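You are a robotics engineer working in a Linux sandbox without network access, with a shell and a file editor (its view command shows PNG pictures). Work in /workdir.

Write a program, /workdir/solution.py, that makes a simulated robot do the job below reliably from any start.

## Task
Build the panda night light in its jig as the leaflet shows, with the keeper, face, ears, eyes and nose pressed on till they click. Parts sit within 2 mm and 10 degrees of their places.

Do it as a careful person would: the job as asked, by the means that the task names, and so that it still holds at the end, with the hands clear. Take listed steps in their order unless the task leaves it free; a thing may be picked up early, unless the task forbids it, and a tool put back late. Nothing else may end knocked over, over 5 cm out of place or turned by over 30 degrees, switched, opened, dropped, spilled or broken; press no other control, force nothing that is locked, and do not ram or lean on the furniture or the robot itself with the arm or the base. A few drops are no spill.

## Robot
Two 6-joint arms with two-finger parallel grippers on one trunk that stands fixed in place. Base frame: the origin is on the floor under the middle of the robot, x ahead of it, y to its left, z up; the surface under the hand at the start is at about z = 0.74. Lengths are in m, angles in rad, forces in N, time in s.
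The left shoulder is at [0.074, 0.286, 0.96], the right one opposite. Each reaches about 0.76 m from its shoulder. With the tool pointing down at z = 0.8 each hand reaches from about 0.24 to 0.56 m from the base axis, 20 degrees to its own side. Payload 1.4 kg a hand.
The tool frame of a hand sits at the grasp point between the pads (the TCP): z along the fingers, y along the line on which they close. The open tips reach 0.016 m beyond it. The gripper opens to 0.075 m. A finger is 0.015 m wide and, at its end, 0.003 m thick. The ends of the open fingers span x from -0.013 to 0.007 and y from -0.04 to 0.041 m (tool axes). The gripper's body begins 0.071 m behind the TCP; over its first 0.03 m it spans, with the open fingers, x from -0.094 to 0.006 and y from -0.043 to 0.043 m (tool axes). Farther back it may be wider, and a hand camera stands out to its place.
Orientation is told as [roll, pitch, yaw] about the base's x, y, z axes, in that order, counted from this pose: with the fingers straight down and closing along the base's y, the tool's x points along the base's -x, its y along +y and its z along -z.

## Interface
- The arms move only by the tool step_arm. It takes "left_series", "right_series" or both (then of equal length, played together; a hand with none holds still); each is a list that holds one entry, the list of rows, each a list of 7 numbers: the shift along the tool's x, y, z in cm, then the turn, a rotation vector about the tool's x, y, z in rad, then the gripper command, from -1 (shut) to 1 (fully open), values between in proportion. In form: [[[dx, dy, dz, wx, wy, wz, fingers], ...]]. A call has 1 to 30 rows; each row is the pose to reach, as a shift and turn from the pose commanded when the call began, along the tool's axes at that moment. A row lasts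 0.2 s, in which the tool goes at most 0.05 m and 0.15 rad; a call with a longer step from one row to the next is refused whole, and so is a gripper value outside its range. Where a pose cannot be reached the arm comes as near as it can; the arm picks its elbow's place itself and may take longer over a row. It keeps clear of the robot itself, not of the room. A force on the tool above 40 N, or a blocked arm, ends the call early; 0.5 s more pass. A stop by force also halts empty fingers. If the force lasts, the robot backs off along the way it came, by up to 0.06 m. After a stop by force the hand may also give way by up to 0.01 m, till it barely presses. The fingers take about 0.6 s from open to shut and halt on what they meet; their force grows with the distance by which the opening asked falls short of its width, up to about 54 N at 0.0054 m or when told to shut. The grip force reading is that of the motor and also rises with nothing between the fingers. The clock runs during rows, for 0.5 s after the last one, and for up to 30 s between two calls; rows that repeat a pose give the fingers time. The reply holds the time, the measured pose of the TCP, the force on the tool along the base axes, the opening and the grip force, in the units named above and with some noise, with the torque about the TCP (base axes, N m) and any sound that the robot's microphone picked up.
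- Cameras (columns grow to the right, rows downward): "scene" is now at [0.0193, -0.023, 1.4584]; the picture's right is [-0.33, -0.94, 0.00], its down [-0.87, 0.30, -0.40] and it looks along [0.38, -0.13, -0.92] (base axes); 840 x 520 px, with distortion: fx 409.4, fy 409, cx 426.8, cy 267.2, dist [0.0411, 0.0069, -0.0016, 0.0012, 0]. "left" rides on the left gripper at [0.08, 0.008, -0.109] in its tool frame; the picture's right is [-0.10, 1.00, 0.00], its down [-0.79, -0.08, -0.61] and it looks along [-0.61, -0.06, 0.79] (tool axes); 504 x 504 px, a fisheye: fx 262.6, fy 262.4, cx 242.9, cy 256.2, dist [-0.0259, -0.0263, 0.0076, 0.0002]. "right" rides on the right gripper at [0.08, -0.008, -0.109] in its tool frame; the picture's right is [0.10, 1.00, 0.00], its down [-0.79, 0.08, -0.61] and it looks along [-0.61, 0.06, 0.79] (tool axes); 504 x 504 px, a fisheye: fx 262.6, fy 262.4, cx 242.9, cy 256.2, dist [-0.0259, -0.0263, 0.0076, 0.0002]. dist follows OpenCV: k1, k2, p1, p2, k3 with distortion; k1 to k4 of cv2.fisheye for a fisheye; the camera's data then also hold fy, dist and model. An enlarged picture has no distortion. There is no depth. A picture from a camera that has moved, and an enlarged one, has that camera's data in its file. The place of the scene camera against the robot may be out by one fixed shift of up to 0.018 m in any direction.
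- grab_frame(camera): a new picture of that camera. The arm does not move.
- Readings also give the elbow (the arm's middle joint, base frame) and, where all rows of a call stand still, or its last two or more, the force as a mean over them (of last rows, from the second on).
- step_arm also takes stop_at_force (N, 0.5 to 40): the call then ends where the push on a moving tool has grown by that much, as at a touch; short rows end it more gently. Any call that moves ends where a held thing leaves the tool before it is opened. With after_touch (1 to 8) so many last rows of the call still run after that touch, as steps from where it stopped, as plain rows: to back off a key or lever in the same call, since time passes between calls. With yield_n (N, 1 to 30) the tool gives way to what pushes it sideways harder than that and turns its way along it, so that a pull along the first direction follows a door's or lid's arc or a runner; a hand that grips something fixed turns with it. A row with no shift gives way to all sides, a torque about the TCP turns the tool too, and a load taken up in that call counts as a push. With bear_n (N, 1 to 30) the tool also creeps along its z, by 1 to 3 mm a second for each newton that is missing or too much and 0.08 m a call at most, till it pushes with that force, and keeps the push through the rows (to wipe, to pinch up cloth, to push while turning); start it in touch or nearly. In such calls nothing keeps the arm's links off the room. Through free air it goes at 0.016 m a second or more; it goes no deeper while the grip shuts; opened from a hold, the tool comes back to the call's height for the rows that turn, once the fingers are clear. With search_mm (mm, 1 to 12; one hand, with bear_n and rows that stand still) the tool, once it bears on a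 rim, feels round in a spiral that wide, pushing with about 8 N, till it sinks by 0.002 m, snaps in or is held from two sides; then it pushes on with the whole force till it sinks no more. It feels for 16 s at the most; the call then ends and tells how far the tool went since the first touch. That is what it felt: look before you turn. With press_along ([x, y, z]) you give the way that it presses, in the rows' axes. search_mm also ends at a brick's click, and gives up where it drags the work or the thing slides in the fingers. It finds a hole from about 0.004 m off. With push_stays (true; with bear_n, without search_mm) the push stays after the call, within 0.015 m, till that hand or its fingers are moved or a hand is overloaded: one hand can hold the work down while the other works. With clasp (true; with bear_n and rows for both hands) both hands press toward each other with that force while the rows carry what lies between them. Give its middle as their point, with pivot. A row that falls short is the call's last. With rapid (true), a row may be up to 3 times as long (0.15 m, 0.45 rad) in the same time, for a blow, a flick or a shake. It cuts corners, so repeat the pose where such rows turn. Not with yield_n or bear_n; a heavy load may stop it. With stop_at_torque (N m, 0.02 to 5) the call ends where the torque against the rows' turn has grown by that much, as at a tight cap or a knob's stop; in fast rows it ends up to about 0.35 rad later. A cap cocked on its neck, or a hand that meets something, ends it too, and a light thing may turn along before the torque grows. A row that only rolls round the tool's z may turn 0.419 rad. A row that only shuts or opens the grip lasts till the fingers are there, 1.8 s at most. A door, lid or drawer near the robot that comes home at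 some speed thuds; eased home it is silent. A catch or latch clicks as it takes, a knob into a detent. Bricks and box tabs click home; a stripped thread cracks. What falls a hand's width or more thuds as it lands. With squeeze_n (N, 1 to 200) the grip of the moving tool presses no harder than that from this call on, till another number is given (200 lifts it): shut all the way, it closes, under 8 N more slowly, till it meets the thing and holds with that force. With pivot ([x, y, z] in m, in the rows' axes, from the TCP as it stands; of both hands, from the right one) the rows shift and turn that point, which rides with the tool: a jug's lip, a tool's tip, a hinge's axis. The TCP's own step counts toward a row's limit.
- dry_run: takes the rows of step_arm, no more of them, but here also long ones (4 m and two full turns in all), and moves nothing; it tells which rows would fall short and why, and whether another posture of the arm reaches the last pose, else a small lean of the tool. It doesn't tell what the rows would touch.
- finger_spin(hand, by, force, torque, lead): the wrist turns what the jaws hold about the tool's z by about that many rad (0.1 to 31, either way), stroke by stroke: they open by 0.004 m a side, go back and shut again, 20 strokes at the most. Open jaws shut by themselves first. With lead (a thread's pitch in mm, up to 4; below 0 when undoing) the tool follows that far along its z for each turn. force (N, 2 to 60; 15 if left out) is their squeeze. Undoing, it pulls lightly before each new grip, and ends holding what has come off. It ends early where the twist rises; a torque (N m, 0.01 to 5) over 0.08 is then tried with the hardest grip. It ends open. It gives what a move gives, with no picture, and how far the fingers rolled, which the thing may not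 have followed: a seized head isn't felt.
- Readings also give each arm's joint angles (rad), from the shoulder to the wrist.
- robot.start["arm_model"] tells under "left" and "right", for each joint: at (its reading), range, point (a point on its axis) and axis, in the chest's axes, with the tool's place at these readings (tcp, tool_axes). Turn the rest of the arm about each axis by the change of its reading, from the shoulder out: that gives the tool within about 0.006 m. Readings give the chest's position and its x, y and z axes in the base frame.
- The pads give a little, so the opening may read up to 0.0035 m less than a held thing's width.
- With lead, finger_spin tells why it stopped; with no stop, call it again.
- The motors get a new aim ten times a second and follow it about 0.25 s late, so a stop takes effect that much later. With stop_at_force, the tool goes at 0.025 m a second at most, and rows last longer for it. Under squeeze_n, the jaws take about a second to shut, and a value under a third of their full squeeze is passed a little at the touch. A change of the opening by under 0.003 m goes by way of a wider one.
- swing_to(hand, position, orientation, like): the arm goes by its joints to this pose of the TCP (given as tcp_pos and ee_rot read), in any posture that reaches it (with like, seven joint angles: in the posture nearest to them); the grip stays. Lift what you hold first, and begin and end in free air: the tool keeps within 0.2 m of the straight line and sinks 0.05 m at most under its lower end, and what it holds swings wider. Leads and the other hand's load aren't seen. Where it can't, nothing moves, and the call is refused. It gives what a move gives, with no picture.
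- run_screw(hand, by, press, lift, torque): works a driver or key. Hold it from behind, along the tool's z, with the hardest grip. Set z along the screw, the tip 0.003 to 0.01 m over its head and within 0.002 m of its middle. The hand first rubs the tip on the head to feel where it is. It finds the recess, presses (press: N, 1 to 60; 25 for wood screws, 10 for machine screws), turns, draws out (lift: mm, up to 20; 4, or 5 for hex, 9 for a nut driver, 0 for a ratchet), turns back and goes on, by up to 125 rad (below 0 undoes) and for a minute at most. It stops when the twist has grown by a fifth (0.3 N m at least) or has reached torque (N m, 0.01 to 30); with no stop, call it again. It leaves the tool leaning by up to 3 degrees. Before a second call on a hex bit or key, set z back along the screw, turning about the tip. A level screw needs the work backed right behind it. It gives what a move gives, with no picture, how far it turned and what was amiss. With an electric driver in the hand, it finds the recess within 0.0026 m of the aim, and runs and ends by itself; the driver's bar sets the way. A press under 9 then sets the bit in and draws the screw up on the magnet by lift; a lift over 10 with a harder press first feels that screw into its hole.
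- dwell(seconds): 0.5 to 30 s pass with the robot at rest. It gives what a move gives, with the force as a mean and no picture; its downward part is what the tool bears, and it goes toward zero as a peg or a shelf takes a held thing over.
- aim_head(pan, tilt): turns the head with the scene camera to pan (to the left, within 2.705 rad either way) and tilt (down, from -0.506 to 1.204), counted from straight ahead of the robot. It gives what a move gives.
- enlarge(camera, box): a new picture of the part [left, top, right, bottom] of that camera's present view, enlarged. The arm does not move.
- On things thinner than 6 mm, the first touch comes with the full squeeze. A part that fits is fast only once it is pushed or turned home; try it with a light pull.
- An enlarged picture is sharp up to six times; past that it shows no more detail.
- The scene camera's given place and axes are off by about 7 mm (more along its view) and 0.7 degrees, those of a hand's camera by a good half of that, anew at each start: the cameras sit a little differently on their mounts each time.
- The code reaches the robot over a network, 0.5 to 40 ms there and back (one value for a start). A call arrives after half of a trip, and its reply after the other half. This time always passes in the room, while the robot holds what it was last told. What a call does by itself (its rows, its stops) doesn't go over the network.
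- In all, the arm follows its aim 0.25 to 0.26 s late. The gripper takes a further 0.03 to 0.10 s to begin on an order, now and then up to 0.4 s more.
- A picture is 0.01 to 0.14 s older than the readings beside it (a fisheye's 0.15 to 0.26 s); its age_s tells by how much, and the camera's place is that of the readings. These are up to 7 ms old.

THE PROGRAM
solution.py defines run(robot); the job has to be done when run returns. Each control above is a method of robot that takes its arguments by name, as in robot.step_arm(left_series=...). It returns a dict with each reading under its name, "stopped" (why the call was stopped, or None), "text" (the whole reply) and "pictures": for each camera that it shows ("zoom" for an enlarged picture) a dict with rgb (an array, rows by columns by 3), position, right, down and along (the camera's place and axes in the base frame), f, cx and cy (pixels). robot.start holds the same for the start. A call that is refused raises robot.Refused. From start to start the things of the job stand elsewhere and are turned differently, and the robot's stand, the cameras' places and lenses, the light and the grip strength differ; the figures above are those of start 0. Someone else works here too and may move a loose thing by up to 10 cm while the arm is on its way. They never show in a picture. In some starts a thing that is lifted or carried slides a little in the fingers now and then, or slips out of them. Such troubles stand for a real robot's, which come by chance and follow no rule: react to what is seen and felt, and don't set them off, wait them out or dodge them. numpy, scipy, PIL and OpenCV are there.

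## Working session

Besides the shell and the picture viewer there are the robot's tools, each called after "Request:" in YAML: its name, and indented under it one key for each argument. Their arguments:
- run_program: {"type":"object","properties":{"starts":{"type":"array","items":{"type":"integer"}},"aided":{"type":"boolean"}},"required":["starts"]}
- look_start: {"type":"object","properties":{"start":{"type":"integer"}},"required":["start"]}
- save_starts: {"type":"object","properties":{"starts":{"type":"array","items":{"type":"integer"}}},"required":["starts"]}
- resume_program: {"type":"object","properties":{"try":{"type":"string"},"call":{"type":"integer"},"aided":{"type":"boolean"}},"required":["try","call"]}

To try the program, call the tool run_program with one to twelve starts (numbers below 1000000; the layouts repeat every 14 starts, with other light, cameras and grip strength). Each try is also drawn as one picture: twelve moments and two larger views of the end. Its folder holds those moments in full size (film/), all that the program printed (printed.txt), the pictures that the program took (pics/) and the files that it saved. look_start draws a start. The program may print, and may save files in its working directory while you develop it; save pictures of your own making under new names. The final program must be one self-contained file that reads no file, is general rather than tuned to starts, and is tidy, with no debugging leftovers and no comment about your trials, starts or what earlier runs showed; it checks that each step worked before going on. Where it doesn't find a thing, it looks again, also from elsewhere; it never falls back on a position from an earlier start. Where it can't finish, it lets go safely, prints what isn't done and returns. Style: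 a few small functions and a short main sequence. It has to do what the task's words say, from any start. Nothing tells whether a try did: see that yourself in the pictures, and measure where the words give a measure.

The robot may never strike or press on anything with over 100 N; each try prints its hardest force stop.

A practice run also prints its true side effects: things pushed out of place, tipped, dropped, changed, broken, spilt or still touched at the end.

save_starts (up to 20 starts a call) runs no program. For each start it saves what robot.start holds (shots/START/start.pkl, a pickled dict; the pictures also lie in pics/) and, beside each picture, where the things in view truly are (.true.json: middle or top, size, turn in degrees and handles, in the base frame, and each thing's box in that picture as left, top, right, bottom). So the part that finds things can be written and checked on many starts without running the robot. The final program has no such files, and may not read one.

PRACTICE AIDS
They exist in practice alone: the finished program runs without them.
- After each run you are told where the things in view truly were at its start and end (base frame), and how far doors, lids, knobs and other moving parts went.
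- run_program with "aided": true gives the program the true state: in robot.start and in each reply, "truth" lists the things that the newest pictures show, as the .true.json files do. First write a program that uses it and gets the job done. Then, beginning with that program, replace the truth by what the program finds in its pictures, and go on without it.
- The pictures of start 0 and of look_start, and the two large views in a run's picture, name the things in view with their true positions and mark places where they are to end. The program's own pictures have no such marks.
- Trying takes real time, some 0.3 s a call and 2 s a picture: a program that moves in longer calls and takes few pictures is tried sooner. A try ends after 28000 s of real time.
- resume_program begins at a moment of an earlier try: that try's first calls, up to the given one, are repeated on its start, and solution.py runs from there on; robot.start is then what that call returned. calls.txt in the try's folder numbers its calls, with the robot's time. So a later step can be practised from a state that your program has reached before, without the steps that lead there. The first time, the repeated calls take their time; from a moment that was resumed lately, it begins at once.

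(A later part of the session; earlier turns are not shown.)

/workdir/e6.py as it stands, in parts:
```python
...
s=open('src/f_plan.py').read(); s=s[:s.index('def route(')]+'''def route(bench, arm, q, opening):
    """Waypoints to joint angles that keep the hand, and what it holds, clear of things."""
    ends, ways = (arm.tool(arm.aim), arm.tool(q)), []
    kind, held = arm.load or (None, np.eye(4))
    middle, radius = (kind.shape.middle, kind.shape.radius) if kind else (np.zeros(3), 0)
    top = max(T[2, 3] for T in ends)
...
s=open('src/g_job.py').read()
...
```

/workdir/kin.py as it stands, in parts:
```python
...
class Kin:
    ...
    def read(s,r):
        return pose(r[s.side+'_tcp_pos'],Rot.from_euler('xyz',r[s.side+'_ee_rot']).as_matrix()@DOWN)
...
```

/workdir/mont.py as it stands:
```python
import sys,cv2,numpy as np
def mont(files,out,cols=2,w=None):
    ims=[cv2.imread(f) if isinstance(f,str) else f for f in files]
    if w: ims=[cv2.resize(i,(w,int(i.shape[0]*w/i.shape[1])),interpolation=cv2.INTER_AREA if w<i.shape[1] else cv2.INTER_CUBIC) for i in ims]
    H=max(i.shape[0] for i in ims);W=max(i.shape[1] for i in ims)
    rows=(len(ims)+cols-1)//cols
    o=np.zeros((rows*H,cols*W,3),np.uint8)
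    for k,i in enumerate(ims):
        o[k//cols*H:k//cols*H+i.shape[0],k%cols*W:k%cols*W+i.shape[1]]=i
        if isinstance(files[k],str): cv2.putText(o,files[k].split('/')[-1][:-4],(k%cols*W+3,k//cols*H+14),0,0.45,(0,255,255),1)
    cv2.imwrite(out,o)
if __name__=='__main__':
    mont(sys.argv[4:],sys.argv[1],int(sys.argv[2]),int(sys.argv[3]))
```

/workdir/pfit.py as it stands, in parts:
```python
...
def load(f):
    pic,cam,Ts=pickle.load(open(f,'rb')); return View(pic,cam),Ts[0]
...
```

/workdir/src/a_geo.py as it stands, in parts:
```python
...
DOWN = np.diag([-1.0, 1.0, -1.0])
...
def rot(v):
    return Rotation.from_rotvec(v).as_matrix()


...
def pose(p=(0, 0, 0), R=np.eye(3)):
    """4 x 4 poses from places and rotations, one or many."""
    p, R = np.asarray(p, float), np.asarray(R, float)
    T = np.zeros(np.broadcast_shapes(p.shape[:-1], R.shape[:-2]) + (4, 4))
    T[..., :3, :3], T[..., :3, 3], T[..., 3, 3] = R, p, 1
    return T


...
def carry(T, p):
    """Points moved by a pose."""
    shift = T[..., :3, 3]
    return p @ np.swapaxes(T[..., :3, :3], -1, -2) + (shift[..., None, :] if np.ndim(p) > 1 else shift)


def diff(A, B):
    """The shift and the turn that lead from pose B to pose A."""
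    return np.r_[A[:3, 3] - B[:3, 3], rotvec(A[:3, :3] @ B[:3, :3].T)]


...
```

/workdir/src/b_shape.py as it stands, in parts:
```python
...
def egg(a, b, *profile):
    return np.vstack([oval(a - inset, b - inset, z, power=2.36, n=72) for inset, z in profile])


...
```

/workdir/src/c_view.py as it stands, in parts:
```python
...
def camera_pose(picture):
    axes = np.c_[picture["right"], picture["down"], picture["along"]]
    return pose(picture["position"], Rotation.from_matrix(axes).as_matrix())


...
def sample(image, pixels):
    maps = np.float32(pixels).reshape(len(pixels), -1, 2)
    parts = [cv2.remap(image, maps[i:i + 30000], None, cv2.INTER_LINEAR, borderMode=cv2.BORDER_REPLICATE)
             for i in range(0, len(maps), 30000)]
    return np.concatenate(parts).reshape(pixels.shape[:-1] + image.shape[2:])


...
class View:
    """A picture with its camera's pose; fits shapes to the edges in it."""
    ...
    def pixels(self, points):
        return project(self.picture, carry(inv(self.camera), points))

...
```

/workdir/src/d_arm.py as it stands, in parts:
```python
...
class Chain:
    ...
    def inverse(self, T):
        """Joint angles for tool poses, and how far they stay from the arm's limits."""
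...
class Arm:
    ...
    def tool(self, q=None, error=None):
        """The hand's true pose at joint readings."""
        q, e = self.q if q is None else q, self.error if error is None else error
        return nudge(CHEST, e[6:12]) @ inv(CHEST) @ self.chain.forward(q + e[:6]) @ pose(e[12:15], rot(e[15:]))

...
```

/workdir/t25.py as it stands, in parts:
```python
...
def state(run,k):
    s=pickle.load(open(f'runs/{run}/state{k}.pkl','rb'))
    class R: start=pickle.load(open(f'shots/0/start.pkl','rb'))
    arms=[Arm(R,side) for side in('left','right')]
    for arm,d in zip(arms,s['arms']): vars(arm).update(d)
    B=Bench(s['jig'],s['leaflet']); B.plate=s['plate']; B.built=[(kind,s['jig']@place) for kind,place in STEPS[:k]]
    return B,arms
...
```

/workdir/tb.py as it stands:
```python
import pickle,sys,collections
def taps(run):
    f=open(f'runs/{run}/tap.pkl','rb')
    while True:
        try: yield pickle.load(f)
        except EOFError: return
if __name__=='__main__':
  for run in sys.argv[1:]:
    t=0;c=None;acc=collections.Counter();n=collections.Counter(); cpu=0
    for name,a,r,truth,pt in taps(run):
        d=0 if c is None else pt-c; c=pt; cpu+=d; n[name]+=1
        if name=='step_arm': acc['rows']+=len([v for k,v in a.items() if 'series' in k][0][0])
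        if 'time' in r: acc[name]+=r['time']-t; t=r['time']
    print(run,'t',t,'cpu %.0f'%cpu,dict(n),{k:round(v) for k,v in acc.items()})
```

```bash
cd /workdir && grep -B1 -E "^  press (1[4-9]|2[0-9])" runs/0[23]*/log.txt | grep -A1 "heard: snap" | grep press | cut -c1-110 | tail -20; sed -n 262,275p runs/038_start69/log.txt | cut -c1-190; sed -n 165,185p runs/038_start51/log.txt | cut -c1-220; grep -B8 -A3 "heard: pop" runs/032_start42/log.txt | cut -c1-160
```

```text
runs/025_start9/log.txt:  press 22 z 791.3 [-0.6, 3.4, 21.4]
runs/027_start33/log.txt:  press 14 z 821.3 [-4.4, -1.1, 16.3]
runs/027_start33/log.txt:  press 14 z 821.5 [-2.8, -1.6, 17.4]
runs/027_start36/log.txt:  press 14 z 801.7 [-0.7, 0.7, 12.7]
runs/027_start36/log.txt:  press 14 z 819.1 [3.2, 0.1, 18.3]
runs/030_start28/log.txt:  press 22 z 820.3 [2.1, 0.7, 25.3]
runs/032_start59/log.txt:  press 14 z 809.3 [4.3, 1.8, 19.0]
  sight [0.   0.83] seat [-0.79 -1.16  0.21 -0.15 -0.01  5.2 ] part [-0.89  1.53 11.75 -0.83 -0.98 -5.28]
  held 1.04 [ 0.01  0.03  0.01 -0.23 -0.1  -0.16]
  sight [0.   0.85] seat [-0.37 -1.77  0.81  0.37 -0.84  5.21] part [ 1.16 -0.93  6.16 -0.13 -0.3  -1.38]
  held 1.06 [ 0.01  0.04  0.   -0.17 -0.   -0.12]
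  sight [0.   0.84] seat [-0.82 -0.49 -0.07 -0.16  0.39  5.27] part [-0.3   0.39 12.24 -0.22 -0.17 -5.61]
  press 6.0 z 816.5 [-1.5, -0.2, 8.4]
  PECK 0 depth 2.7 5.3 shift [-0.    0.01  0.15]
  held 1.05 [ 0.    0.02  0.03 -0.19 -0.02 -0.13]
  sight [0.   0.88] seat [ 0.   -1.55  0.73  0.45  0.7   5.26] part [ 0.34 -0.28  3.1  -0.39 -2.72 -1.96]
   text 2026.1 heard: pop
  sits 1.03 [-0.13  0.6   0.45  0.17  0.59 -0.07]
  thumb right [ 0.33  0.09 -0.94] [ 2.85 -0.93  0.8   0.18 -0.11  3.11]
   text 2059.8 heard: snap
  press 10 z 821.6 [-0.6, 0.0, 14.9]
  sight [0.   0.86] seat [-1.7  -1.25  0.7  -0.15  0.88  0.68] part [ 2.37  1.3  12.94  0.17 -0.76 -0.56]
  held 1.0 [-0.04  0.01 -0.01 -0.22 -0.53 -0.  ]
  sight [0.   0.81] seat [-1.76 -0.22  1.66 -0.05  0.62  0.62] part [-0.27 -0.41  4.53  0.22 -0.14 -0.03]
  held 0.96 [ 0.09 -0.02  0.01  0.04  0.51 -0.  ]
  sight [0.  0.8] seat [-1.52  0.12  1.    0.1   0.8   0.6 ] part [ 2.48 -0.48 10.63 -0.18 -0.49 -0.49]
  press 6.0 z 824.8 [-0.5, -0.4, 8.7]
  PECK 0 depth 0.6 1.3 shift [ 0.83  0.09 -1.34]
  held 1.0 [-0.09  0.04 -0.07 -0.18 -0.59 -0.  ]
  sight [0.   0.82] seat [-2.    0.22  1.87 -0.04  0.76  0.66] part [-0.36  0.92  4.37  0.81 -0.26 -0.04]
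   text 1198.0 heard: snap
  press 6.5 z 820.0 [-1.7, -0.7, 9.0]
  PECK 1 depth 5.1 6.1 shift [ 1.89 -0.62 -1.48]
   text 1199.7 right hand out of reach, approached as far as the arm can: row 1 (row 1: the arm can't take that pose from this posture; short by 0.0 m and 0.087 rad)
   text 1199.7 heard: pop
TROUBLE the right arm was held up
  lost 0 0.1602185941762079
TROUBLE the work is not to be seen in the jig
  lost 0 0.18210077767817479
TROUBLE the work is not to be seen in the jig
  lost 0 0.16894338658849709
TROUBLE the work is not to be seen in the jig
  gap 0.0145 0.016 39.8
  held 1.0 [-0.59  0.11 -0.53 -0.05 -1.93 -0.01]
  sight [0.86 0.86] seat [-1.03  1.21  0.99 -0.22  0.    1.04] part [ 1.26 -1.11 12.45 -1.53 -0.46 -1.14]
  held 0.97 [-0.    0.02 -0.06 -0.11 -0.48 -0.04]
  sight [0.86 0.86] seat [-0.77  0.81  1.22 -0.29 -0.07  1.02] part [ 1.13  1.52  4.27  0.2  -0.39 -0.02]
  held 0.99 [ 0.09 -0.07 -0.01  0.04  0.11  0.01]
  sight [0.91 0.91] seat [-1.28  1.26  0.33 -0.73 -0.47  0.97] part [ 2.7  -1.32 11.34  0.96  0.52 -1.02]
   text 1673.9 heard: snap
   text 1674.6 heard: pop
  press 6.0 z 816.2 [-0.4, -0.5, 9.9]
  PECK 0 depth 5.2 4.4 shift [ 0.25 -0.44 -1.61]
  held 0.97 [ 0.12  0.02 -0.02 -0.1   0.79 -0.02]
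```

```bash
cd /workdir && cat t25.py | head -30; cat > t49.py <<'EOF'
import sys,numpy as np
from tb import taps
np.set_printoptions(precision=3,suppress=True,linewidth=200)
lo,hi=float(sys.argv[2]),float(sys.argv[3]); side=sys.argv[4]
for i,(name,a,r,truth,pt) in enumerate(taps(sys.argv[1]),1):
    if lo<=r.get('time',-1)<=hi:
        rows=a.get(side+'_series',[[]])[0]
        print(i,name,r['time'],len(rows),np.array(rows[-1]) if rows else '', np.array(r[side+'_tcp_pos']),np.array(r[side+'_joint angles']),r[side+'_finger_gap'],r[side+'_contact_force'])
EOF
python3 t49.py 038_start51 1190 1225 right; python3 -c "
import pickle;s=pickle.load(open('shots/55/start.pkl','rb'));print(s['arm_model']['right']['range'])"
```

```text
from t8 import *
def state(run,k):
    s=pickle.load(open(f'runs/{run}/state{k}.pkl','rb'))
    class R: start=pickle.load(open(f'shots/0/start.pkl','rb'))
    arms=[Arm(R,side) for side in('left','right')]
    for arm,d in zip(arms,s['arms']): vars(arm).update(d)
    B=Bench(s['jig'],s['leaflet']); B.plate=s['plate']; B.built=[(kind,s['jig']@place) for kind,place in STEPS[:k]]
    return B,arms
if __name__=='__main__':
  B,arms=state('028_start40',9)
  for f in sorted(glob.glob('runs/028_start40/v0[78]*.pkl'))[3:12]:
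    pic,cam,Ts=pickle.load(open(f,'rb'))
    a=min(arms,key=lambda a:abs(a.lens['f']-0)*0+norm(a.tool(a.chain.inverse(camera_pose(pic)@inv(a.told_mount))[0])@a.mount-cam))
    H=cam@inv(a.mount); L=inv(B.jig)@H
    balls=limb_at(a,H[None],.02); cl=np.array([B.clearance(balls[:,[i]],RADII[[i]],None,60)[0] for i in range(len(RADII))])
    hd=(apart(FACE_PRISMS[0],carry(inv(B.jig),balls[0])/MM)-RADII); i=hd.argmin()
    print(f[-16:-4],a.side,L[:3,3]/MM,'z',L[:3,2],'x',L[:3,0],'head',hd.min().round(),i-len(RADII))
378 step_arm 1190.3 3 [-0.396  0.492 -2.562 -0.025 -0.022 -0.001 -1.   ] [0.336 0.021 0.835] [0.782 0.754 0.    1.363 0.972 1.557 0.768] 0.015 [0.9, 0.6, -2.7]
379 step_arm 1196.6 29 [ 0.677 -1.113  4.53   0.038  0.044 -0.001 -1.   ] [0.338 0.02  0.821] [0.78  0.773 0.    1.389 0.923 1.56  0.763] 0.015 [0.7, 0.2, 5.9]
380 step_arm 1198.0 4 [ 0.524 -1.217  1.405  0.063  0.01  -0.002 -1.   ] [0.337 0.02  0.82 ] [0.782 0.775 0.    1.389 0.925 1.564 0.763] 0.015 [-1.7, -0.7, 9.0]
381 step_arm 1199.7 3 [ 0.    -0.     0.    -0.    -0.     0.    -0.493] [0.338 0.021 0.822] [0.782 0.771 0.    1.388 0.927 1.56  0.764] 0.0186 [0.3, 0.0, -0.5]
382 step_arm 1201.7 7 [-0.463  0.394 -3.927 -0.021 -0.022 -0.    -0.493] [0.337 0.017 0.824] [0.771 0.71  0.    1.487 0.836 1.548 0.759] 0.0185 [2.9, 4.4, -0.4]
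383 step_arm 1208.2 30 [ 12.622 -40.473 -19.166   0.069   0.051   0.018  -0.493] [ 0.212 -0.412  0.988] [-0.527 -0.192  0.     1.963  1.351  1.566 -0.513] 0.0183 [3.4, -0.9, 2.2]
384 step_arm 1209.5 4 [ 1.29  -0.403 -0.18  -0.001  0.003  0.001 -0.493] [ 0.198 -0.417  0.99 ] [-0.574 -0.222  0.     1.979  1.374  1.566 -0.567] 0.0183 [2.1, -0.3, 1.7]
385 swing_to 1210.3 0  [ 0.204 -0.403  1.014] [-0.504 -0.22   0.     1.883  1.47   1.566 -0.517] 0.0183 [-0.1, -0.3, -1.7]
386 step_arm 1211.8 2 [-0.001  0.002 -0.    -0.    -0.    -0.    -1.   ] [ 0.199 -0.4    1.015] [-0.503 -0.22   0.     1.881  1.494  1.564 -0.504] 0.0 [-1.4, 0.2, -2.8]
387 step_arm 1217.6 26 [-16.88   22.062  21.2    -0.004  -0.057  -0.422  -1.   ] [ 0.363 -0.182  0.811] [ 0.377  0.504  0.     1.887  0.709  1.564 -0.051] 0.0 [-2.6, -1.4, -0.1]
388 step_arm 1221.5 17 [ 0.782  0.089  3.731 -0.014  0.026 -0.002 -1.   ] [ 0.368 -0.18   0.778] [ 0.379  0.595  0.     1.895  0.606  1.573 -0.042] 0.0 [-0.1, 0.5, 1.9]
[[-2.58309, 3.01942], [-1.53589, 2.05949], [0.0, 0.0], [0.03491, 3.05433], [-1.53589, 1.53589], [0.03491, 3.10669], [-2.05949, 2.05949]]
```

```bash
cd /workdir && grep -h "out of reach" runs/03[0-8]*/log.txt | sed 's/.*approached as far as the arm can//' | cut -c1-150 | sort | uniq -c | sort -rn | head -20; grep -c "out of reach" runs/03[0-8]*/log.txt | grep -v ":0"; python3 - <<'EOF'
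from tb import taps
for i,(name,a,r,truth,pt) in enumerate(taps('038_start51'),1):
    if i in(381,): print(a); print(r['text'][:900])
EOF
```

```text
      2 : row 5 (row 5: the arm would meet the robot's body; short by 0.006 m and 0.017 rad)
      2 : row 21 (row 21: the arm would meet the robot's body; short by 0.008 m and 0.0 rad)
      1 : row 23 (row 23: the arm would meet the robot's body; short by 0.028 m and 0.0 rad)
      1 : row 22 (row 22: joint 4 at its end (1 is at the shoulder); short by 0.007 m and 0.035 rad)
      1 : row 21 (row 21: the arm would meet the robot's body; short by 0.007 m and 0.0 rad)
      1 : row 20 (row 20: the arm would meet the robot's body; short by 0.011 m and 0.0 rad)
      1 : row 20 (row 20: the arm would meet the robot's body; short by 0.01 m and 0.0 rad)
      1 : row 1 (row 1: the arm would meet the robot's body; short by 0.01 m and 0.017 rad)
      1 : row 1 (row 1: the arm can't take that pose from this posture; short by 0.0 m and 0.087 rad)
runs/030_start45/log.txt:1
runs/032_start42/log.txt:8
runs/038_start51/log.txt:1
runs/038_start67/log.txt:1
{'right_series': [[[0.0, -3.469446951953614e-16, 0.0, -1.336998325911345e-20, -4.203550703417418e-20, 3.29305933524317e-19, -0.4933333333333333], [0.0, -3.469446951953614e-16, 0.0, -1.336998325911345e-20, -4.203550703417418e-20, 3.29305933524317e-19, -0.4933333333333333], [0.0, -3.469446951953614e-16, 0.0, -1.336998325911345e-20, -4.203550703417418e-20, 3.29305933524317e-19, -0.4933333333333333]]]}
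time: 1199.7
left_tcp_pos: [0.201, 0.3994, 1.0195]
left_ee_rot: [-0.007, -0.002, -0.007]
left_contact_force: [1.3, 0.3, -0.4]
left_mean force: [0.69, 0.55, 0.41]
left_ft_torque: [-0.06, 0.01, -0.07]
left_finger_gap: 0.0749
left_gripper_force: 0.0
left_joint angles: [-0.497, -0.223, 0.0, 1.864, 1.501, 1.564, -0.504]
left_elbow: [0.0265, 0.2845, 1.2164]
right_tcp_pos: [0.3375, 0.0209, 0.822]
right_ee_rot: [0.047, -0.033, 0.018]
right_contact_force: [0.3, 0.0, -0.5]
right_mean force: [-0.2, -0.31, 0.39]
right_ft_torque: [0.0, 0.0, 0.03]
right_finger_gap: 0.0186
right_gripper_force: 0.1
right_joint angles: [0.782, 0.771, 0.0, 1.388, 0.927, 1.56, 0.764]
right_elbow: [0.2042, -0.1554, 1.1511]
right hand out of reach, approached as far as the arm can: row 1 (row 1: the arm can't take that pose from this posture; short by 0.0 m and 0.087 rad)
right joints allow a turn about the tool's z of: [1.2
```

```bash
cd /workdir && cat t8.py | head -20; cat > t50.py <<'EOF'
from t25 import *
from tb import taps
run,side,lo,hi=sys.argv[1],sys.argv[2],float(sys.argv[3]),float(sys.argv[4])
B,arms=state(run,5); arm=arms[side=='right']; C=None
np.set_printoptions(precision=3)
for i,(name,a,r,truth,pt) in enumerate(taps(run),1):
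    if 'time' not in r or side+'_tcp_pos' not in r: continue
    M=pose(r[side+'_tcp_pos'],Rotation.from_euler('xyz',r[side+'_ee_rot']).as_matrix()@DOWN)
    if name=='swing_to' and a['hand']==side: C=pose(a['position'],Rotation.from_euler('xyz',a['orientation']).as_matrix()@DOWN)
    if name=='step_arm' and side+'_series' in a:
        row=np.array(a[side+'_series'][0][-1]); C=C@pose(row[:3]/100,rot(row[3:6]))
        if r['stopped']: C=M
        if lo<r['time']<hi: print(i,r['time'],C[:3,3],arm.chain.inverse(C)[0]-arm.chain.inverse(M)[0], diff(C,M))
print(arm.drag)
EOF
python3 t50.py 038_start51 right 1150 1202
```

```text
from dv import *
import json,sys
HID={0:[('ear',.179,-.32,.7485,180),('nose',.179,-.052,.747,0)],2:[('nose',.515,-.262,.747,0)],10:[('nose',.51,-.191,.747,0)],12:[('nose',.631,-.067,.747,0)],11:[('eye',.593,.005,.747,0)]}
KIND={'blade':BLADES,'keeper':KEEPERS,'circuit':CIRCUITS,'panda face':FACES,'ear':EARS,'eye':EYES,'nose':NOSES}
def world(s,az=0):
    class R: start=pickle.load(open(f'shots/{s}/start.pkl','rb'))
    arms=[Arm(R,side) for side in('left','right')]
    seen={}
    for n in (s,s+14):
      for c in ['scene','left','right']:
        try:
            for t in json.load(open(f'shots/{n}/pics/000_{c}.true.json'))['things']: seen[(t['name'],tuple(t['centre']))]=t
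        except FileNotFoundError: pass
    if s+14 in(14,16,18,20,21,24,25,26,27):
        for t in pickle.load(open(f'runs/014_start{s+14}/log.pkl','rb'))['truth']: seen[(t['name'],tuple(t['centre']))]=t
    ts=list(seen.values()); b=[(.3,-.055),(.4,-.005),(.4,-.105),(.35,-.005),(.45,-.005),(.4,-.055),(.4,-.005),(.4,-.105),(.35,-.055),(.3,-.005),(.4,-.005),(.5,.045),(.5,-.055),(.5,-.005)][s]
    J=pose([b[0]+.035,b[1],.772]); lf=[t for t in ts if 'night light leaflet' in t['name']]
    L=pose([lf[0]['centre'][0]-.077,lf[0]['centre'][1],.74])@turn(Z,(lf[0]['yaw']+90)*DEG) if lf else J@spot(160,0,-32)
    B=Bench(J,L); parts=[]
    ts=[t for t in ts if any(w in t['name'] for w in('panda','keeper','mains blade','green circuit'))]+[dict(name=n,centre=[x,y,z],yaw=0,tilt=tl) for n,x,y,z,tl in HID.get(s,[])]
362 1152.8 [0.331 0.015 0.823] [-0.005  0.021  0.011 -0.01   0.013 -0.009] [ 0.    -0.006 -0.011 -0.025  0.006  0.003]
363 1157.1 [0.331 0.015 0.823] [-0.005  0.025  0.006 -0.004  0.011 -0.007] [ 0.    -0.006 -0.011 -0.027  0.01   0.001]
365 1164.2 [0.329 0.013 0.81 ] [-0.005  0.029  0.018 -0.023  0.012 -0.009] [-0.    -0.006 -0.016 -0.026  0.007  0.004]
366 1165.1 [0.329 0.019 0.826] [-0.     0.001  0.002 -0.003  0.003 -0.001] [ 0.    -0.    -0.001 -0.002 -0.002 -0.   ]
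368 1167.5 [0.332 0.023 0.853] [-0.001 -0.025 -0.018  0.014 -0.001  0.001] [ 0.004  0.004  0.014  0.021 -0.019 -0.002]
369 1169.2 [0.338 0.02  0.86 ] [-0.005  0.025  0.006 -0.007  0.007 -0.001] [ 0.001 -0.004 -0.012 -0.022  0.012 -0.005]
370 1173.1 [0.336 0.017 0.821] [-0.005  0.023  0.012 -0.01  -0.011 -0.008] [-0.003 -0.004 -0.012 -0.01   0.025  0.004]
371 1177.5 [0.335 0.017 0.821] [-0.004  0.026  0.007 -0.005 -0.014 -0.006] [-0.003 -0.003 -0.012 -0.009  0.03   0.002]
373 1185.1 [0.334 0.017 0.806] [-0.004  0.041  0.015 -0.028 -0.005 -0.007] [-0.002 -0.004 -0.02  -0.016  0.023  0.003]
374 1185.8 [0.334 0.017 0.804] [-0.004  0.042  0.017 -0.03  -0.003 -0.006] [-0.002 -0.004 -0.021 -0.018  0.022  0.003]
375 1187.0 [0.329 0.006 0.796] [-0.     0.054  0.03  -0.012  0.027 -0.003] [-0.007 -0.014 -0.029 -0.07   0.032  0.002]
376 1187.9 [0.336 0.021 0.825] [-0.     0.004  0.    -0.001  0.002  0.002] [-0.    -0.    -0.002 -0.004  0.001 -0.002]
378 1190.3 [0.339 0.024 0.851] [ 0.001 -0.035 -0.007  0.006  0.     0.001] [ 0.003  0.004  0.016  0.025 -0.025  0.   ]
379 1196.6 [0.335 0.016 0.804] [-0.003  0.032  0.015 -0.02  -0.008 -0.004] [-0.003 -0.004 -0.016 -0.014  0.025  0.001]
380 1198.0 [0.33  0.005 0.79 ] [-0.003  0.058  0.029 -0.012  0.028 -0.004] [-0.007 -0.015 -0.03  -0.073  0.034  0.001]
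381 1199.7 [0.33  0.005 0.79 ] [-0.002  0.062  0.032 -0.014  0.032 -0.003] [-0.008 -0.016 -0.032 -0.079  0.034  0.   ]
382 1201.7 [0.335 0.01  0.829] [ 0.009  0.061 -0.128  0.168  0.044  0.001] [-0.002 -0.007  0.005 -0.102  0.042  0.005]
[[0.007 0.026 0.016 0.012 0.01  0.01 ]
 [0.007 0.026 0.016 0.012 0.01  0.01 ]]
```

```bash
cd /workdir && grep -B4 -A3 "out of reach" runs/038_start67/log.txt | cut -c1-200; T=$(grep "out of reach" runs/038_start67/log.txt | awk '{print $2}'); sed -i 's/state(run,5)/state(run,1)/' t50.py; python3 t50.py 038_start67 right $(python3 -c "print($T-25,$T+3)");  python3 t49.py 038_start67 $(python3 -c "print($T-12,$T+3)") right
```

```text
  thumb left [ 0.3  -0.17 -0.94] [-0.54  1.51  0.11  0.35  0.47 -0.22]
   text 517.4 heard: snap
  press 10 z 811.2 [-5.0, 1.5, 16.3]
DONE keeper 1 519.7
   text 524.7 left hand out of reach, approached as far as the arm can: row 22 (row 22: joint 4 at its end (1 is at the shoulder); short by 0.007 m and 0.035 rad)
TROUBLE the left arm was held up
seen white[20, -191]4000 pink[13, -123]169 black[-152, -204]242 black[-15, 187]401 black[-147, -79]444 green[-74, 129]1825
inspect circuit board 1.02 [-72.17 129.86 -10.99] tilt 1
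[[0.007 0.026 0.016 0.012 0.01  0.01 ]
 [0.007 0.026 0.016 0.012 0.01  0.01 ]]
172 step_arm 514.3 0  [ 0.2   -0.401  1.02 ] [-0.499 -0.227  0.     1.866  1.499  1.574 -0.497] 0.0752 [0.0, 0.2, -1.4]
173 step_arm 517.4 0  [ 0.2   -0.401  1.02 ] [-0.499 -0.227  0.     1.866  1.499  1.574 -0.497] 0.0752 [0.1, 0.2, 0.6]
174 step_arm 519.7 0  [ 0.2   -0.401  1.02 ] [-0.499 -0.227  0.     1.866  1.499  1.574 -0.497] 0.0752 [0.3, 1.2, 0.8]
175 step_arm 524.7 0  [ 0.2   -0.401  1.02 ] [-0.499 -0.227  0.     1.866  1.499  1.574 -0.497] 0.0752 [-0.2, 0.0, -0.2]
176 step_arm 526.4 0  [ 0.2   -0.401  1.02 ] [-0.499 -0.227  0.     1.866  1.499  1.574 -0.497] 0.0752 [0.0, -0.2, 0.7]
177 swing_to 527.1 0  [ 0.2   -0.401  1.02 ] [-0.499 -0.227  0.     1.866  1.499  1.574 -0.497] 0.0752 [-0.2, -0.3, 0.4]
```

```bash
cd /workdir && cat > t51.py <<'EOF'
from t25 import *
# hue of the shell's rim and floor, per camera, in the views of the blades' insertion
for d in sorted(glob.glob('runs/03[2-8]*')):
    try: B,arms=state(d[5:],0)
    except Exception: continue
    out={0:[],1:[]}
    for f in sorted(glob.glob(d+'/v0[0-2]*_si*.pkl'))[:10]:
        pic,cam,Ts=pickle.load(open(f,'rb'))
        a=int(np.argmin([norm(a.tool(a.chain.inverse(camera_pose(pic)@inv(a.told_mount))[0])@a.mount-cam) for a in arms]))
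        v=View(pic,cam); pts=carry(Ts[-1],egg(28.6,36.7,(0,14.5)))
        c=sample(v.image,v.pixels(pts)[None])[0]; c=c[c.sum(1)>=np.median(c.sum(1))]
        m=np.median(c,0); out[a].append(np.r_[-np.diff(np.log(m+10)),m.max()/100])
    print(d[5:],*[np.median(o,0) if o else None for o in out.values()], *[np.std(o,0)[:2] if o else None for o in out.values()])
EOF
python3 t51.py
```

```text
032_start42 [0.1  0.08 2.13] [0.04 0.05 1.46] [0. 0.] [0. 0.]
032_start55 [0.02 0.03 1.63] [0.02 0.04 1.82] [0. 0.] [0. 0.]
032_start59 [0.04 0.06 2.35] None [0. 0.] None
032_start63 None [0.07 0.06 1.43] None [0. 0.]
037_start43 [0.02 0.04 1.83] None [0. 0.] None
037_start48 [0.02 0.05 1.9 ] [0.05 0.06 2.01] [0. 0.] [0. 0.]
037_start52 [0.06 0.06 1.79] None [0. 0.] None
037_start53 [0.05 0.08 2.06] None [0. 0.] None
038_start50 None [-0.01  0.01  1.79] None [0. 0.]
038_start51 [0.05 0.05 1.91] None [0. 0.] None
038_start54 [0.02 0.03 1.61] [0.03 0.03 1.83] [0. 0.] [0. 0.]
038_start57 [0.01 0.03 1.86] [0.03 0.04 2.22] [0.01 0.  ] [0. 0.]
038_start67 [0.05 0.05 1.78] None [0. 0.] None
038_start69 [0.05 0.05 1.85] [0.02 0.03 2.08] [0. 0.] [0.01 0.  ]
```

```bash
cd /workdir && python3 - <<'EOF'
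import glob,re,numpy as np
for f in sorted(glob.glob('runs/03[2-8]*/log.txt')):
    kind=None; out=[]; L=open(f).read().split('\n')
    for i,l in enumerate(L):
        if l.startswith('PLAN'): kind=l.split()[1]
        if l.startswith('  PECK 0') and kind in('ear','eye','nose'):
            s=np.array(l.split('[')[1].strip(']').split(),float)
            n=0
            for m in L[i:]:
                if m.startswith(('PLAN','DONE')): break
                n+=m.startswith('  PECK')
            out.append(f'{kind[:2]}{np.linalg.norm(s)*np.sign(s[2]):.1f}/{n}')
    print(f[5:-8],*out)
EOF
sed -n '/PLAN eye 6.4 right seat.*t 1404/,/PECK 3/p' runs/038_start54/log.txt | cut -c1-170
```

```text
032_start42 ea-1.3/1 ey-0.4/1 ey-1.7/1
032_start55 ea0.7/13 ea-0.3/4 ey-1.1/1 ey-0.3/14 ey-0.6/14
032_start59 ea-1.0/3 ea-0.0/1 ey-0.3/1 ey-0.1/3 no-1.7/1
032_start63 ea-1.3/1 ea-1.7/5 ey-1.4/1 no-1.0/1
033_start0
035_start42 ea0.1/1 ey-1.2/1 ey-0.8/1 no-0.6/1
036_start63 ey-1.1/1 no-1.5/1
037_start43
037_start48 ea-1.9/6 ea-1.2/14 ea-0.8/2 ea0.9/13 ey0.9/2 ey-1.3/1 no2.2/1
037_start52 ea-0.1/13 ea-0.1/1 ea-0.3/1 ey-0.5/2 ey0.2/2 no-0.2/1
037_start53 ea0.3/2 ea0.7/1 ea-0.2/1
038_start50 ea-1.1/1 ea-2.8/1 ey-1.1/1 ey-1.1/1 no-1.6/1
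038_start51 ea-3.5/3 ea-1.1/1 ey-1.6/2
038_start54 ea-0.5/1 ea0.3/1 ey-0.2/1 ey-1.1/14 ey-1.0/14 ey-0.4/1 no3.2/11
038_start57 ea0.1/1 ea-0.7/1 ey-2.4/1 ey-2.4/2 no-2.1/1
038_start67
038_start69 ea0.1/1 ea0.2/14 ea-0.7/1 ey-0.4/3 ey0.2/1 no0.4/1
PLAN eye 6.4 right seat lean [29.97 30.  ] grip [-5.86 -0.   16.42] 0.016 endtilt 0 t 1404.9
  pick 1.04 [ 2.4  -1.64  0.4   0.6  -0.31  0.36] 0.032
  left [ 0.08 -0.6  -0.84]
  gap 0.0144 0.016 42.7
  held 1.07 [ 0.23 -0.11 -0.03 -0.08 -0.41 -0.05]
  sight [0.   0.94] seat [ 2.01 -1.54  0.54  0.18 -0.63  2.62] part [-1.78  1.89 13.08 -0.86  0.61 -2.57]
  held 1.06 [ 0.09  0.01 -0.12 -0.07 -0.02 -0.05]
  sight [0.   0.95] seat [ 2.25 -1.29  1.42  0.44 -0.65  2.6 ] part [ 0.16  0.13  4.85 -0.04 -0.04 -0.13]
  held 1.07 [ 0.05  0.04 -0.14 -0.09  0.08 -0.05]
  sight [0.   0.89] seat [ 0.95  1.59  0.56  0.42 -0.34  2.94] part [-0.51 -2.58 11.84 -0.49  0.37 -3.44]
  press 6.0 z 823.5 [0.0, 0.4, 8.6]
  PECK 0 depth 2.2 4.1 shift [ 0.06 -0.04 -1.08]
  held 1.05 [ 0.1  -0.01 -0.05 -0.14  0.09 -0.08]
  sight [0.   0.92] seat [ 2.13  0.48  1.18  0.45 -0.46  2.8 ] part [ 0.07  0.22  3.19  0.41 -0.31 -0.07]
  press 6.5 z 823.1 [-2.0, -1.2, 9.5]
  PECK 1 depth 0.9 3.0 shift [ 0.04 -0.37 -2.63]
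  held 1.05 [ 0.05  0.01 -0.08 -0.1  -0.   -0.06]
  sight [0.   0.91] seat [ 1.92  0.82  1.34  0.52 -0.51  2.86] part [-0.11 -0.41  3.28  0.09 -0.48 -0.31]
  press 7.0 z 823.0 [-3.5, -0.5, 9.2]
  PECK 2 depth 0.8 3.1 shift [ 0.12 -0.24 -2.54]
  held 1.03 [ 0.05 -0.   -0.07 -0.01  0.04 -0.01]
  sight [0.   0.92] seat [ 2.16  0.55  1.39  0.55 -0.5   2.77] part [ 0.03 -0.21  3.4   0.2  -0.51 -0.01]
  press 7.5 z 823.0 [-1.1, 0.2, 9.7]
  PECK 3 depth 0.7 3.2 shift [ 0.11 -0.22 -2.43]
```

```bash
cd /workdir && python3 - <<'EOF'
from tb import taps
last=None
for i,(name,a,r,truth,pt) in enumerate(taps('038_start54'),1):
    if 'time' in r: t=r['time']
    if name=='enlarge' and (1430<t<1560 or 2230<t<2290):
        print(i,t,[(it['name'][-4:],[round(x*1000) for x in it.get('centre')],it.get('tilt')) for it in truth if any(k in it['name'] for k in('eye','face')) and it['centre'][2]>.79])
EOF
ls runs/038_start54/v*sight.jpg | sed -n 18,34p | tr '\n' ' '; grep -n "inspect\|pick \|sight\|sits\|thumb\|PLAN eye" runs/038_start54/log.txt | grep -v "^.*PLAN" | wc -l
```

```text
455 1446.4 [('face', [535, -54, 795], 0), (' eye', [540, -39, 804], 0)]
465 1480.2 [('face', [535, -54, 795], 0), (' eye', [540, -39, 804], 0), (' eye', [532, -67, 818], 0)]
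468 1488.0 [('face', [535, -54, 795], 0), (' eye', [540, -39, 804], 0), (' eye', [534, -69, 810], 1)]
473 1501.2 [('face', [535, -54, 795], 0), (' eye', [540, -39, 804], 0), (' eye', [540, -71, 817], 0)]
478 1512.7 [('face', [535, -54, 795], 0), (' eye', [540, -39, 804], 0), (' eye', [541, -69, 808], 1)]
484 1525.5 [('face', [536, -54, 795], 0), (' eye', [540, -39, 804], 0), (' eye', [541, -69, 808], 1)]
490 1538.3 [('face', [536, -54, 795], 0), (' eye', [540, -39, 804], 0), (' eye', [541, -69, 808], 1)]
496 1551.1 [('face', [535, -54, 795], 0), (' eye', [540, -39, 804], 0), (' eye', [541, -69, 808], 1)]
751 2237.5 [('face', [535, -54, 795], 0), (' eye', [541, -39, 804], 0), (' eye', [539, -69, 807], 1)]
758 2252.9 [('face', [535, -54, 795], 0), (' eye', [541, -39, 804], 0), (' eye', [539, -69, 805], 0)]
764 2270.8 [('face', [535, -54, 795], 0), (' eye', [541, -39, 804], 0), (' eye', [539, -69, 805], 0)]
769 2284.5 [('face', [535, -54, 795], 0), (' eye', [541, -39, 804], 0), (' eye', [540, -69, 804], 0)]
runs/038_start54/v047_sight.jpg runs/038_start54/v048_sight.jpg runs/038_start54/v049_sight.jpg runs/038_start54/v050_sight.jpg runs/038_start54/v062_sight.jpg runs/038_start54/v063_sight.jpg runs/038_start54/v064_sight.jpg runs/038_start54/v065_sight.jpg runs/038_start54/v066_sight.jpg runs/038_start54/v067_sight.jpg runs/038_start54/v068_sight.jpg runs/038_start54/v069_sight.jpg runs/038_start54/v070_sight.jpg runs/038_start54/v071_sight.jpg runs/038_start54/v072_sight.jpg runs/038_start54/v073_sight.jpg runs/038_start54/v074_sight.jpg 129
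```

```bash
cd /workdir && python3 mont.py /tmp/m.png 2 700 runs/038_start54/v065_sight.jpg runs/038_start54/v066_sight.jpg; ls runs/038_start54/pics | tail -3; ls runs/038_start54/film
```

```text
931_zoom.png
938_zoom.json
938_zoom.png
00_0s.png
01_69s.png
02_145s.png
03_222s.png
04_374s.png
05_595s.png
06_915s.png
07_1191s.png
08_1472s.png
09_1726s.png
10_2127s.png
11_2585s.png
```

View /tmp/m.png

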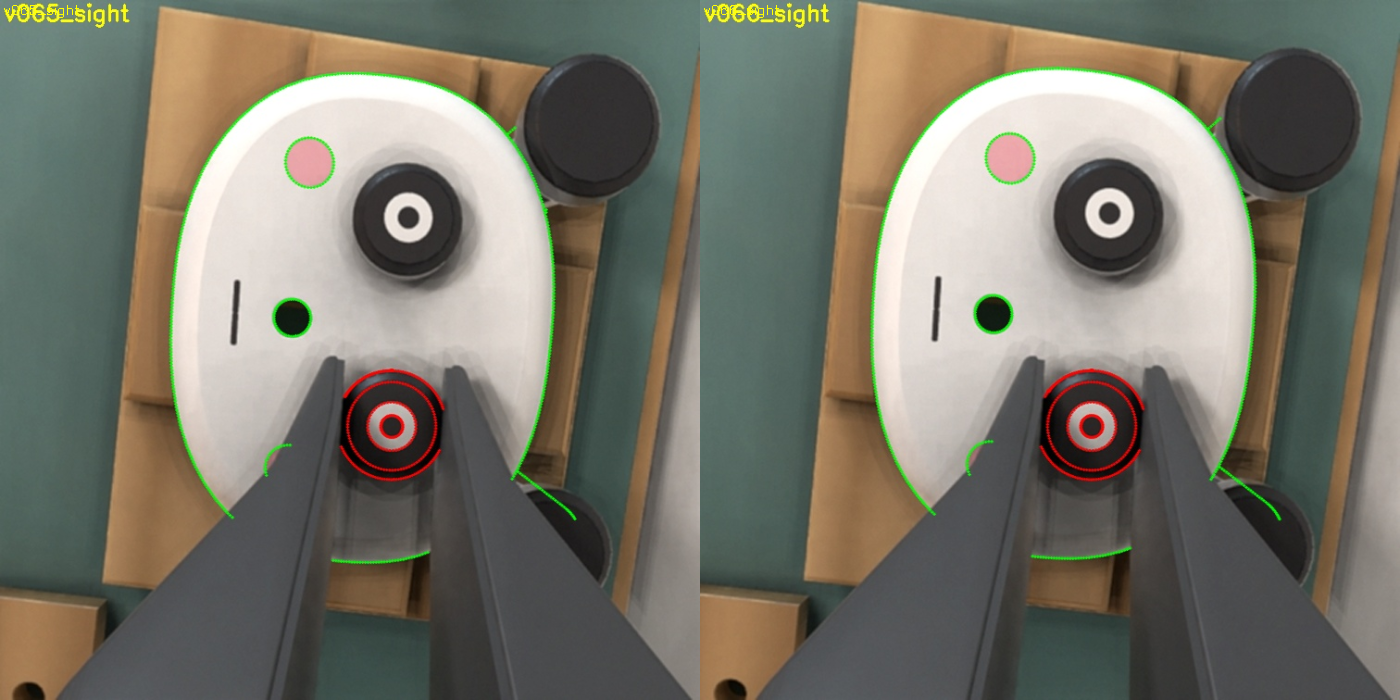

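```bash
cd /workdir && python3 - <<'EOF'
from tb import taps
for i,(name,a,r,truth,pt) in enumerate(taps('038_start69'),1):
    if 'time' in r: t=r['time']
    if name=='enlarge' and (1170<t<1420 or 1520<t<1600):
        print(i,t,[(it['name'][-4:],[round(x*1000) for x in it.get('centre')],it.get('tilt')) for it in truth if any(k in it['name'] for k in('ear','face')) and it['centre'][2]>.785 and it['centre'][1]<0.01])
EOF
sed -n '/PLAN ear 29.4/,/PECK 7/p' runs/038_start69/log.txt | grep -v "^  gap\|^  left" | cut -c1-150; ls runs/038_start69/v0[345]*sight.jpg | tr '\n' ' ' | sed 's/runs.038_start69.//g'
```

```text
362 1192.5 [('face', [535, -4, 795], 0)]
371 1220.3 [('face', [535, -4, 795], 0), (' ear', [551, -25, 818], 1)]
374 1228.7 [('face', [535, -5, 795], 0), (' ear', [551, -25, 812], 1)]
379 1242.1 [('face', [535, -5, 795], 0), (' ear', [568, -39, 810], 1)]
382 1249.8 [('face', [535, -5, 795], 0), (' ear', [567, -41, 795], 1)]
386 1258.5 [('face', [535, -5, 795], 0), (' ear', [566, -41, 795], 1)]
390 1267.2 [('face', [535, -4, 795], 0), (' ear', [565, -40, 795], 1)]
394 1275.7 [('face', [535, -4, 795], 0), (' ear', [565, -41, 795], 1)]
401 1298.7 [('face', [535, -4, 795], 0), (' ear', [564, -33, 808], 0)]
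404 1306.3 [('face', [535, -5, 795], 0), (' ear', [566, -39, 795], 0)]
408 1315.0 [('face', [535, -5, 795], 0), (' ear', [567, -38, 795], 0)]
412 1323.6 [('face', [535, -4, 795], 0), (' ear', [566, -39, 795], 1)]
416 1332.3 [('face', [535, -4, 795], 0), (' ear', [566, -40, 795], 0)]
422 1350.8 [('face', [535, -4, 795], 0), (' ear', [562, -37, 809], 0)]
425 1358.2 [('face', [535, -5, 795], 1), (' ear', [567, -38, 795], 1)]
431 1373.2 [('face', [535, -5, 795], 0), (' ear', [567, -39, 795], 1)]
438 1393.0 [('face', [535, -4, 795], 0), (' ear', [561, -37, 808], 1)]
441 1400.5 [('face', [535, -4, 795], 0), (' ear', [567, -39, 795], 0)]
445 1409.0 [('face', [535, -4, 795], 0), (' ear', [566, -39, 795], 0)]
485 1545.4 [('face', [535, -4, 795], 0), (' ear', [552, -22, 819], 1)]
488 1553.6 [('face', [535, -4, 795], 0), (' ear', [552, -25, 812], 1)]
493 1567.3 [('face', [535, -4, 795], 0), (' ear', [568, -40, 809], 1)]
496 1574.9 [('face', [535, -4, 795], 0), (' ear', [567, -40, 791], 0)]
503 1593.6 [('face', [535, -4, 795], 0), (' ear', [567, -40, 791], 0)]
PLAN ear 29.4 left seat lean [11.82 45.  ] grip [ 7.77 -0.   13.77] 0.022 endtilt 0 t 1154.0
  pick 0.79 [-0.22  2.09 -0.1   0.19  1.13 -3.27] 0.031
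  held 0.78 [-0.36 -0.15 -0.3  -0.02  0.16  0.01]
  sight [0.   0.63] seat [-2.83  0.36 -0.27  0.35  0.59 -5.4 ] part [ 3.15 -0.07 12.1  -0.16 -0.43  5.35]
  held 0.76 [-0.03  0.01 -0.02  0.03 -0.26 -0.03]
  sight [0.   0.57] seat [-3.12  0.    0.26  0.56  1.25 -3.91] part [ 2.81 -1.41  6.11 -0.99 -1.65 -1.65]
  held 0.73 [ 0.   -0.    0.06 -0.06  0.27  0.06]
  sight [0.   0.75] seat [-4.69 -0.7  -1.32  0.56  0.71 -5.46] part [ 4.57  1.37 21.26 -0.41 -0.51  5.4 ]
  PECK 0 depth -0.8 -0.8 shift [-0.12  0.17  0.05]
  held 0.51 [ 0.12  0.02  0.06 -0.05  0.51  0.05]
  sight [0.   0.59] seat [-2.84  0.46  0.1   0.85  0.73 -2.35] part [ 1.34 -2.61  5.67 -0.43 -0.67 -3.07]
  PECK 1 depth -0.9 -0.9 shift [-0.91  1.83 -0.14]
  held 0.44 [-0.15  0.04 -0.1   0.   -1.1   0.  ]
  sight [0.   0.57] seat [-3.18  0.5  -0.12  0.72  0.76 -2.55] part [ 0.84 -1.78  5.95 -1.3  -1.43 -2.91]
  PECK 2 depth -1.0 -1.0 shift [-1.38  2.79 -0.02]
  held 0.41 [-0.12  0.02 -0.03 -0.   -0.54  0.  ]
  sight [0.   0.64] seat [-4.41 -1.56 -0.07  0.62  0.66 -4.58] part [ 0.69  0.4   6.01 -1.48 -1.66 -1.04]
  PECK 3 depth -0.4 -0.4 shift [-1.83  2.63  0.  ]
  held 0.37 [ 0.04 -0.02  0.09  0.03  0.66 -0.02]
  sight [0.   0.55] seat [-2.79  0.96  0.01  0.61  0.73 -1.24] part [-0.67 -2.82  5.29 -1.42 -1.57 -4.62]
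  held 0.76 [ 0.03 -0.01  0.03 -0.1   0.17  0.08]
  sight [0.   0.65] seat [-5.54 -3.31 -0.67  0.57  0.64 -4.36] part [-0.49  6.82 18.45 -0.1  -0.34 -1.06]
  PECK 4 depth -0.6 -0.6 shift [-1.4   4.08 -0.3 ]
  held 0.43 [-0.1  -0.08  0.01  0.1  -0.51 -0.09]
  sight [0.   0.56] seat [-3.93 -0.67  0.1   0.7   0.77 -1.69] part [ 0.5  -0.5   5.89 -1.11 -1.03 -2.91]
  PECK 5 depth -0.6 -0.6 shift [-1.32  3.86 -0.05]
  held 0.43 [-0.02 -0.09  0.03  0.07 -0.01 -0.07]
  sight [0.   0.63] seat [-4.87 -2.76  0.11  0.58  0.68 -4.27] part [ 2.12  2.16  5.91 -1.07 -0.94 -0.14]
  PECK 6 depth -0.3 -0.3 shift [-2.44  2.62 -0.04]
  held 0.36 [-0.07 -0.03  0.03  0.02 -0.13 -0.02]
  sight [0.   0.65] seat [-4.14 -1.82 -0.04  0.66  0.76 -3.45] part [ 0.65  0.15  5.92 -1.63 -1.41 -0.91]
  PECK 7 depth -0.3 -0.3 shift [-3.43  3.39 -0.03]
v031_sight.jpg v034_sight.jpg v035_sight.jpg v036_sight.jpg v037_sight.jpg v047_sight.jpg v048_sight.jpg v049_sight.jpg v050_sight.jpg v051_sight.jpg v052_sight.jpg v053_sight.jpg v054_sight.jpg v055_sight.jpg v056_sight.jpg v057_sight.jpg v058_sight.jpg v059_sight.jpg 
```

```bash
cd /workdir && python3 mont.py /tmp/m.png 2 700 runs/038_start69/v049_sight.jpg runs/038_start69/v050_sight.jpg; cat t45.py | head -40
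```

```text
from t25 import *
import re,time
def cases(pattern,ks):
    for d in sorted(glob.glob(pattern)):
        run=d.split('/')[1]
        try: B,arms=state(run,0)
        except FileNotFoundError: continue
        log=open(d+'/log.txt').read().split('\n'); k=0; n=0; seq=[]
        for l in log:
            if l.startswith('DONE') or l.startswith('GAVE UP'): k+=1
            if re.match(r'  (sight|sits|thumb|lost) ',l): seq.append(k)
        fs=sorted(f for f in glob.glob(d+'/v*.pkl') if re.search('sight|sits|thumb|lost',f))
        if len(fs)!=len(seq): print('skip',run,len(fs),len(seq)); continue
        for f,k in zip(fs,seq):
            if k not in ks or 'lost' in f: continue
            pic,cam,Ts=pickle.load(open(f,'rb')); kind=STEPS[k][0]
            a=min(arms,key=lambda a:norm(a.tool(a.chain.inverse(camera_pose(pic)@inv(a.told_mount))[0])@a.mount-cam))
            gap=.075 if 'sits' in f else {EARS:.0205,EYES:.0147,NOSES:.0107,BLADES:.0055,KEEPERS:.016,CIRCUITS:.012,FACES:.059}[kind] if 'sight' in f else .045*(kind is EARS)
            v=View(pic,cam,[(fingers(gap,FINGER),cam@inv(a.mount))])
            covers=[(kind.shape,Ts[0])]+[(kd.shape,B.jig@p) for kd,p in STEPS[5*(k>4):k]]
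            yield f,v,B.jig,covers,Ts[-1],k
def cur(view,jig,covers):
    T=view.sweep(JIG,jig,view.around(jig,7*MM,3*MM,.7*MM),1.2*MM,covers)[1]
    share,T=view.fit(JIG,T,spread(3,3,1,1.5),covers=covers)
    return view.fit(SHELL,T,spread(1,.5,.3,1),covers=covers,reaches=FINE),T
def hyp(view,T,covers):
    return max((view.fit(SHELL,T@turn(Z,a*DEG),spread(1,.5,.3,1),covers=covers,reaches=FINE) for a in (0,2.5,-2.5,5,-5)),key=lambda f:f[0])
def only(view,jig,covers):
    fits=[]
    for a in (-3,0,3):
        T=view.sweep(SHELL,jig@turn(Z,a*DEG),view.around(jig,7*MM,3*MM,.7*MM),1.2*MM,covers)[1]
        fits.append(view.fit(SHELL,T,spread(3,3,1.5,2),covers=covers))
    return view.fit(SHELL,max(fits,key=lambda f:f[0])[1],spread(1,.5,.3,1),covers=covers,reaches=FINE)
if __name__=='__main__':
  rows=[]
  for f,v,jig,covers,T0,k in cases(sys.argv[1],range(5)):
    (s1,T1),TJ=cur(v,jig,covers); s2,T2=hyp(v,TJ,covers); s3,T3=only(v,jig,covers); d=mm(diff(T2,T1)); e=mm(diff(T3,T2))
    rows.append([s1,s2,s3,norm(d[:3]),abs(d[5]),norm(e[:3]),abs(e[5])])
    if abs(d[5])>.7 or norm(e[:3])>1.5: print(f[5:-4],k,'%.2f %.2f %.2f'%(s1,s2,s3),'yaw %.1f'%mm(diff(T1,jig))[5],d.round(1),e.round(1))
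  print(len(rows),np.mean(rows,0),np.percentile(rows,[5,50,95],axis=0))
```

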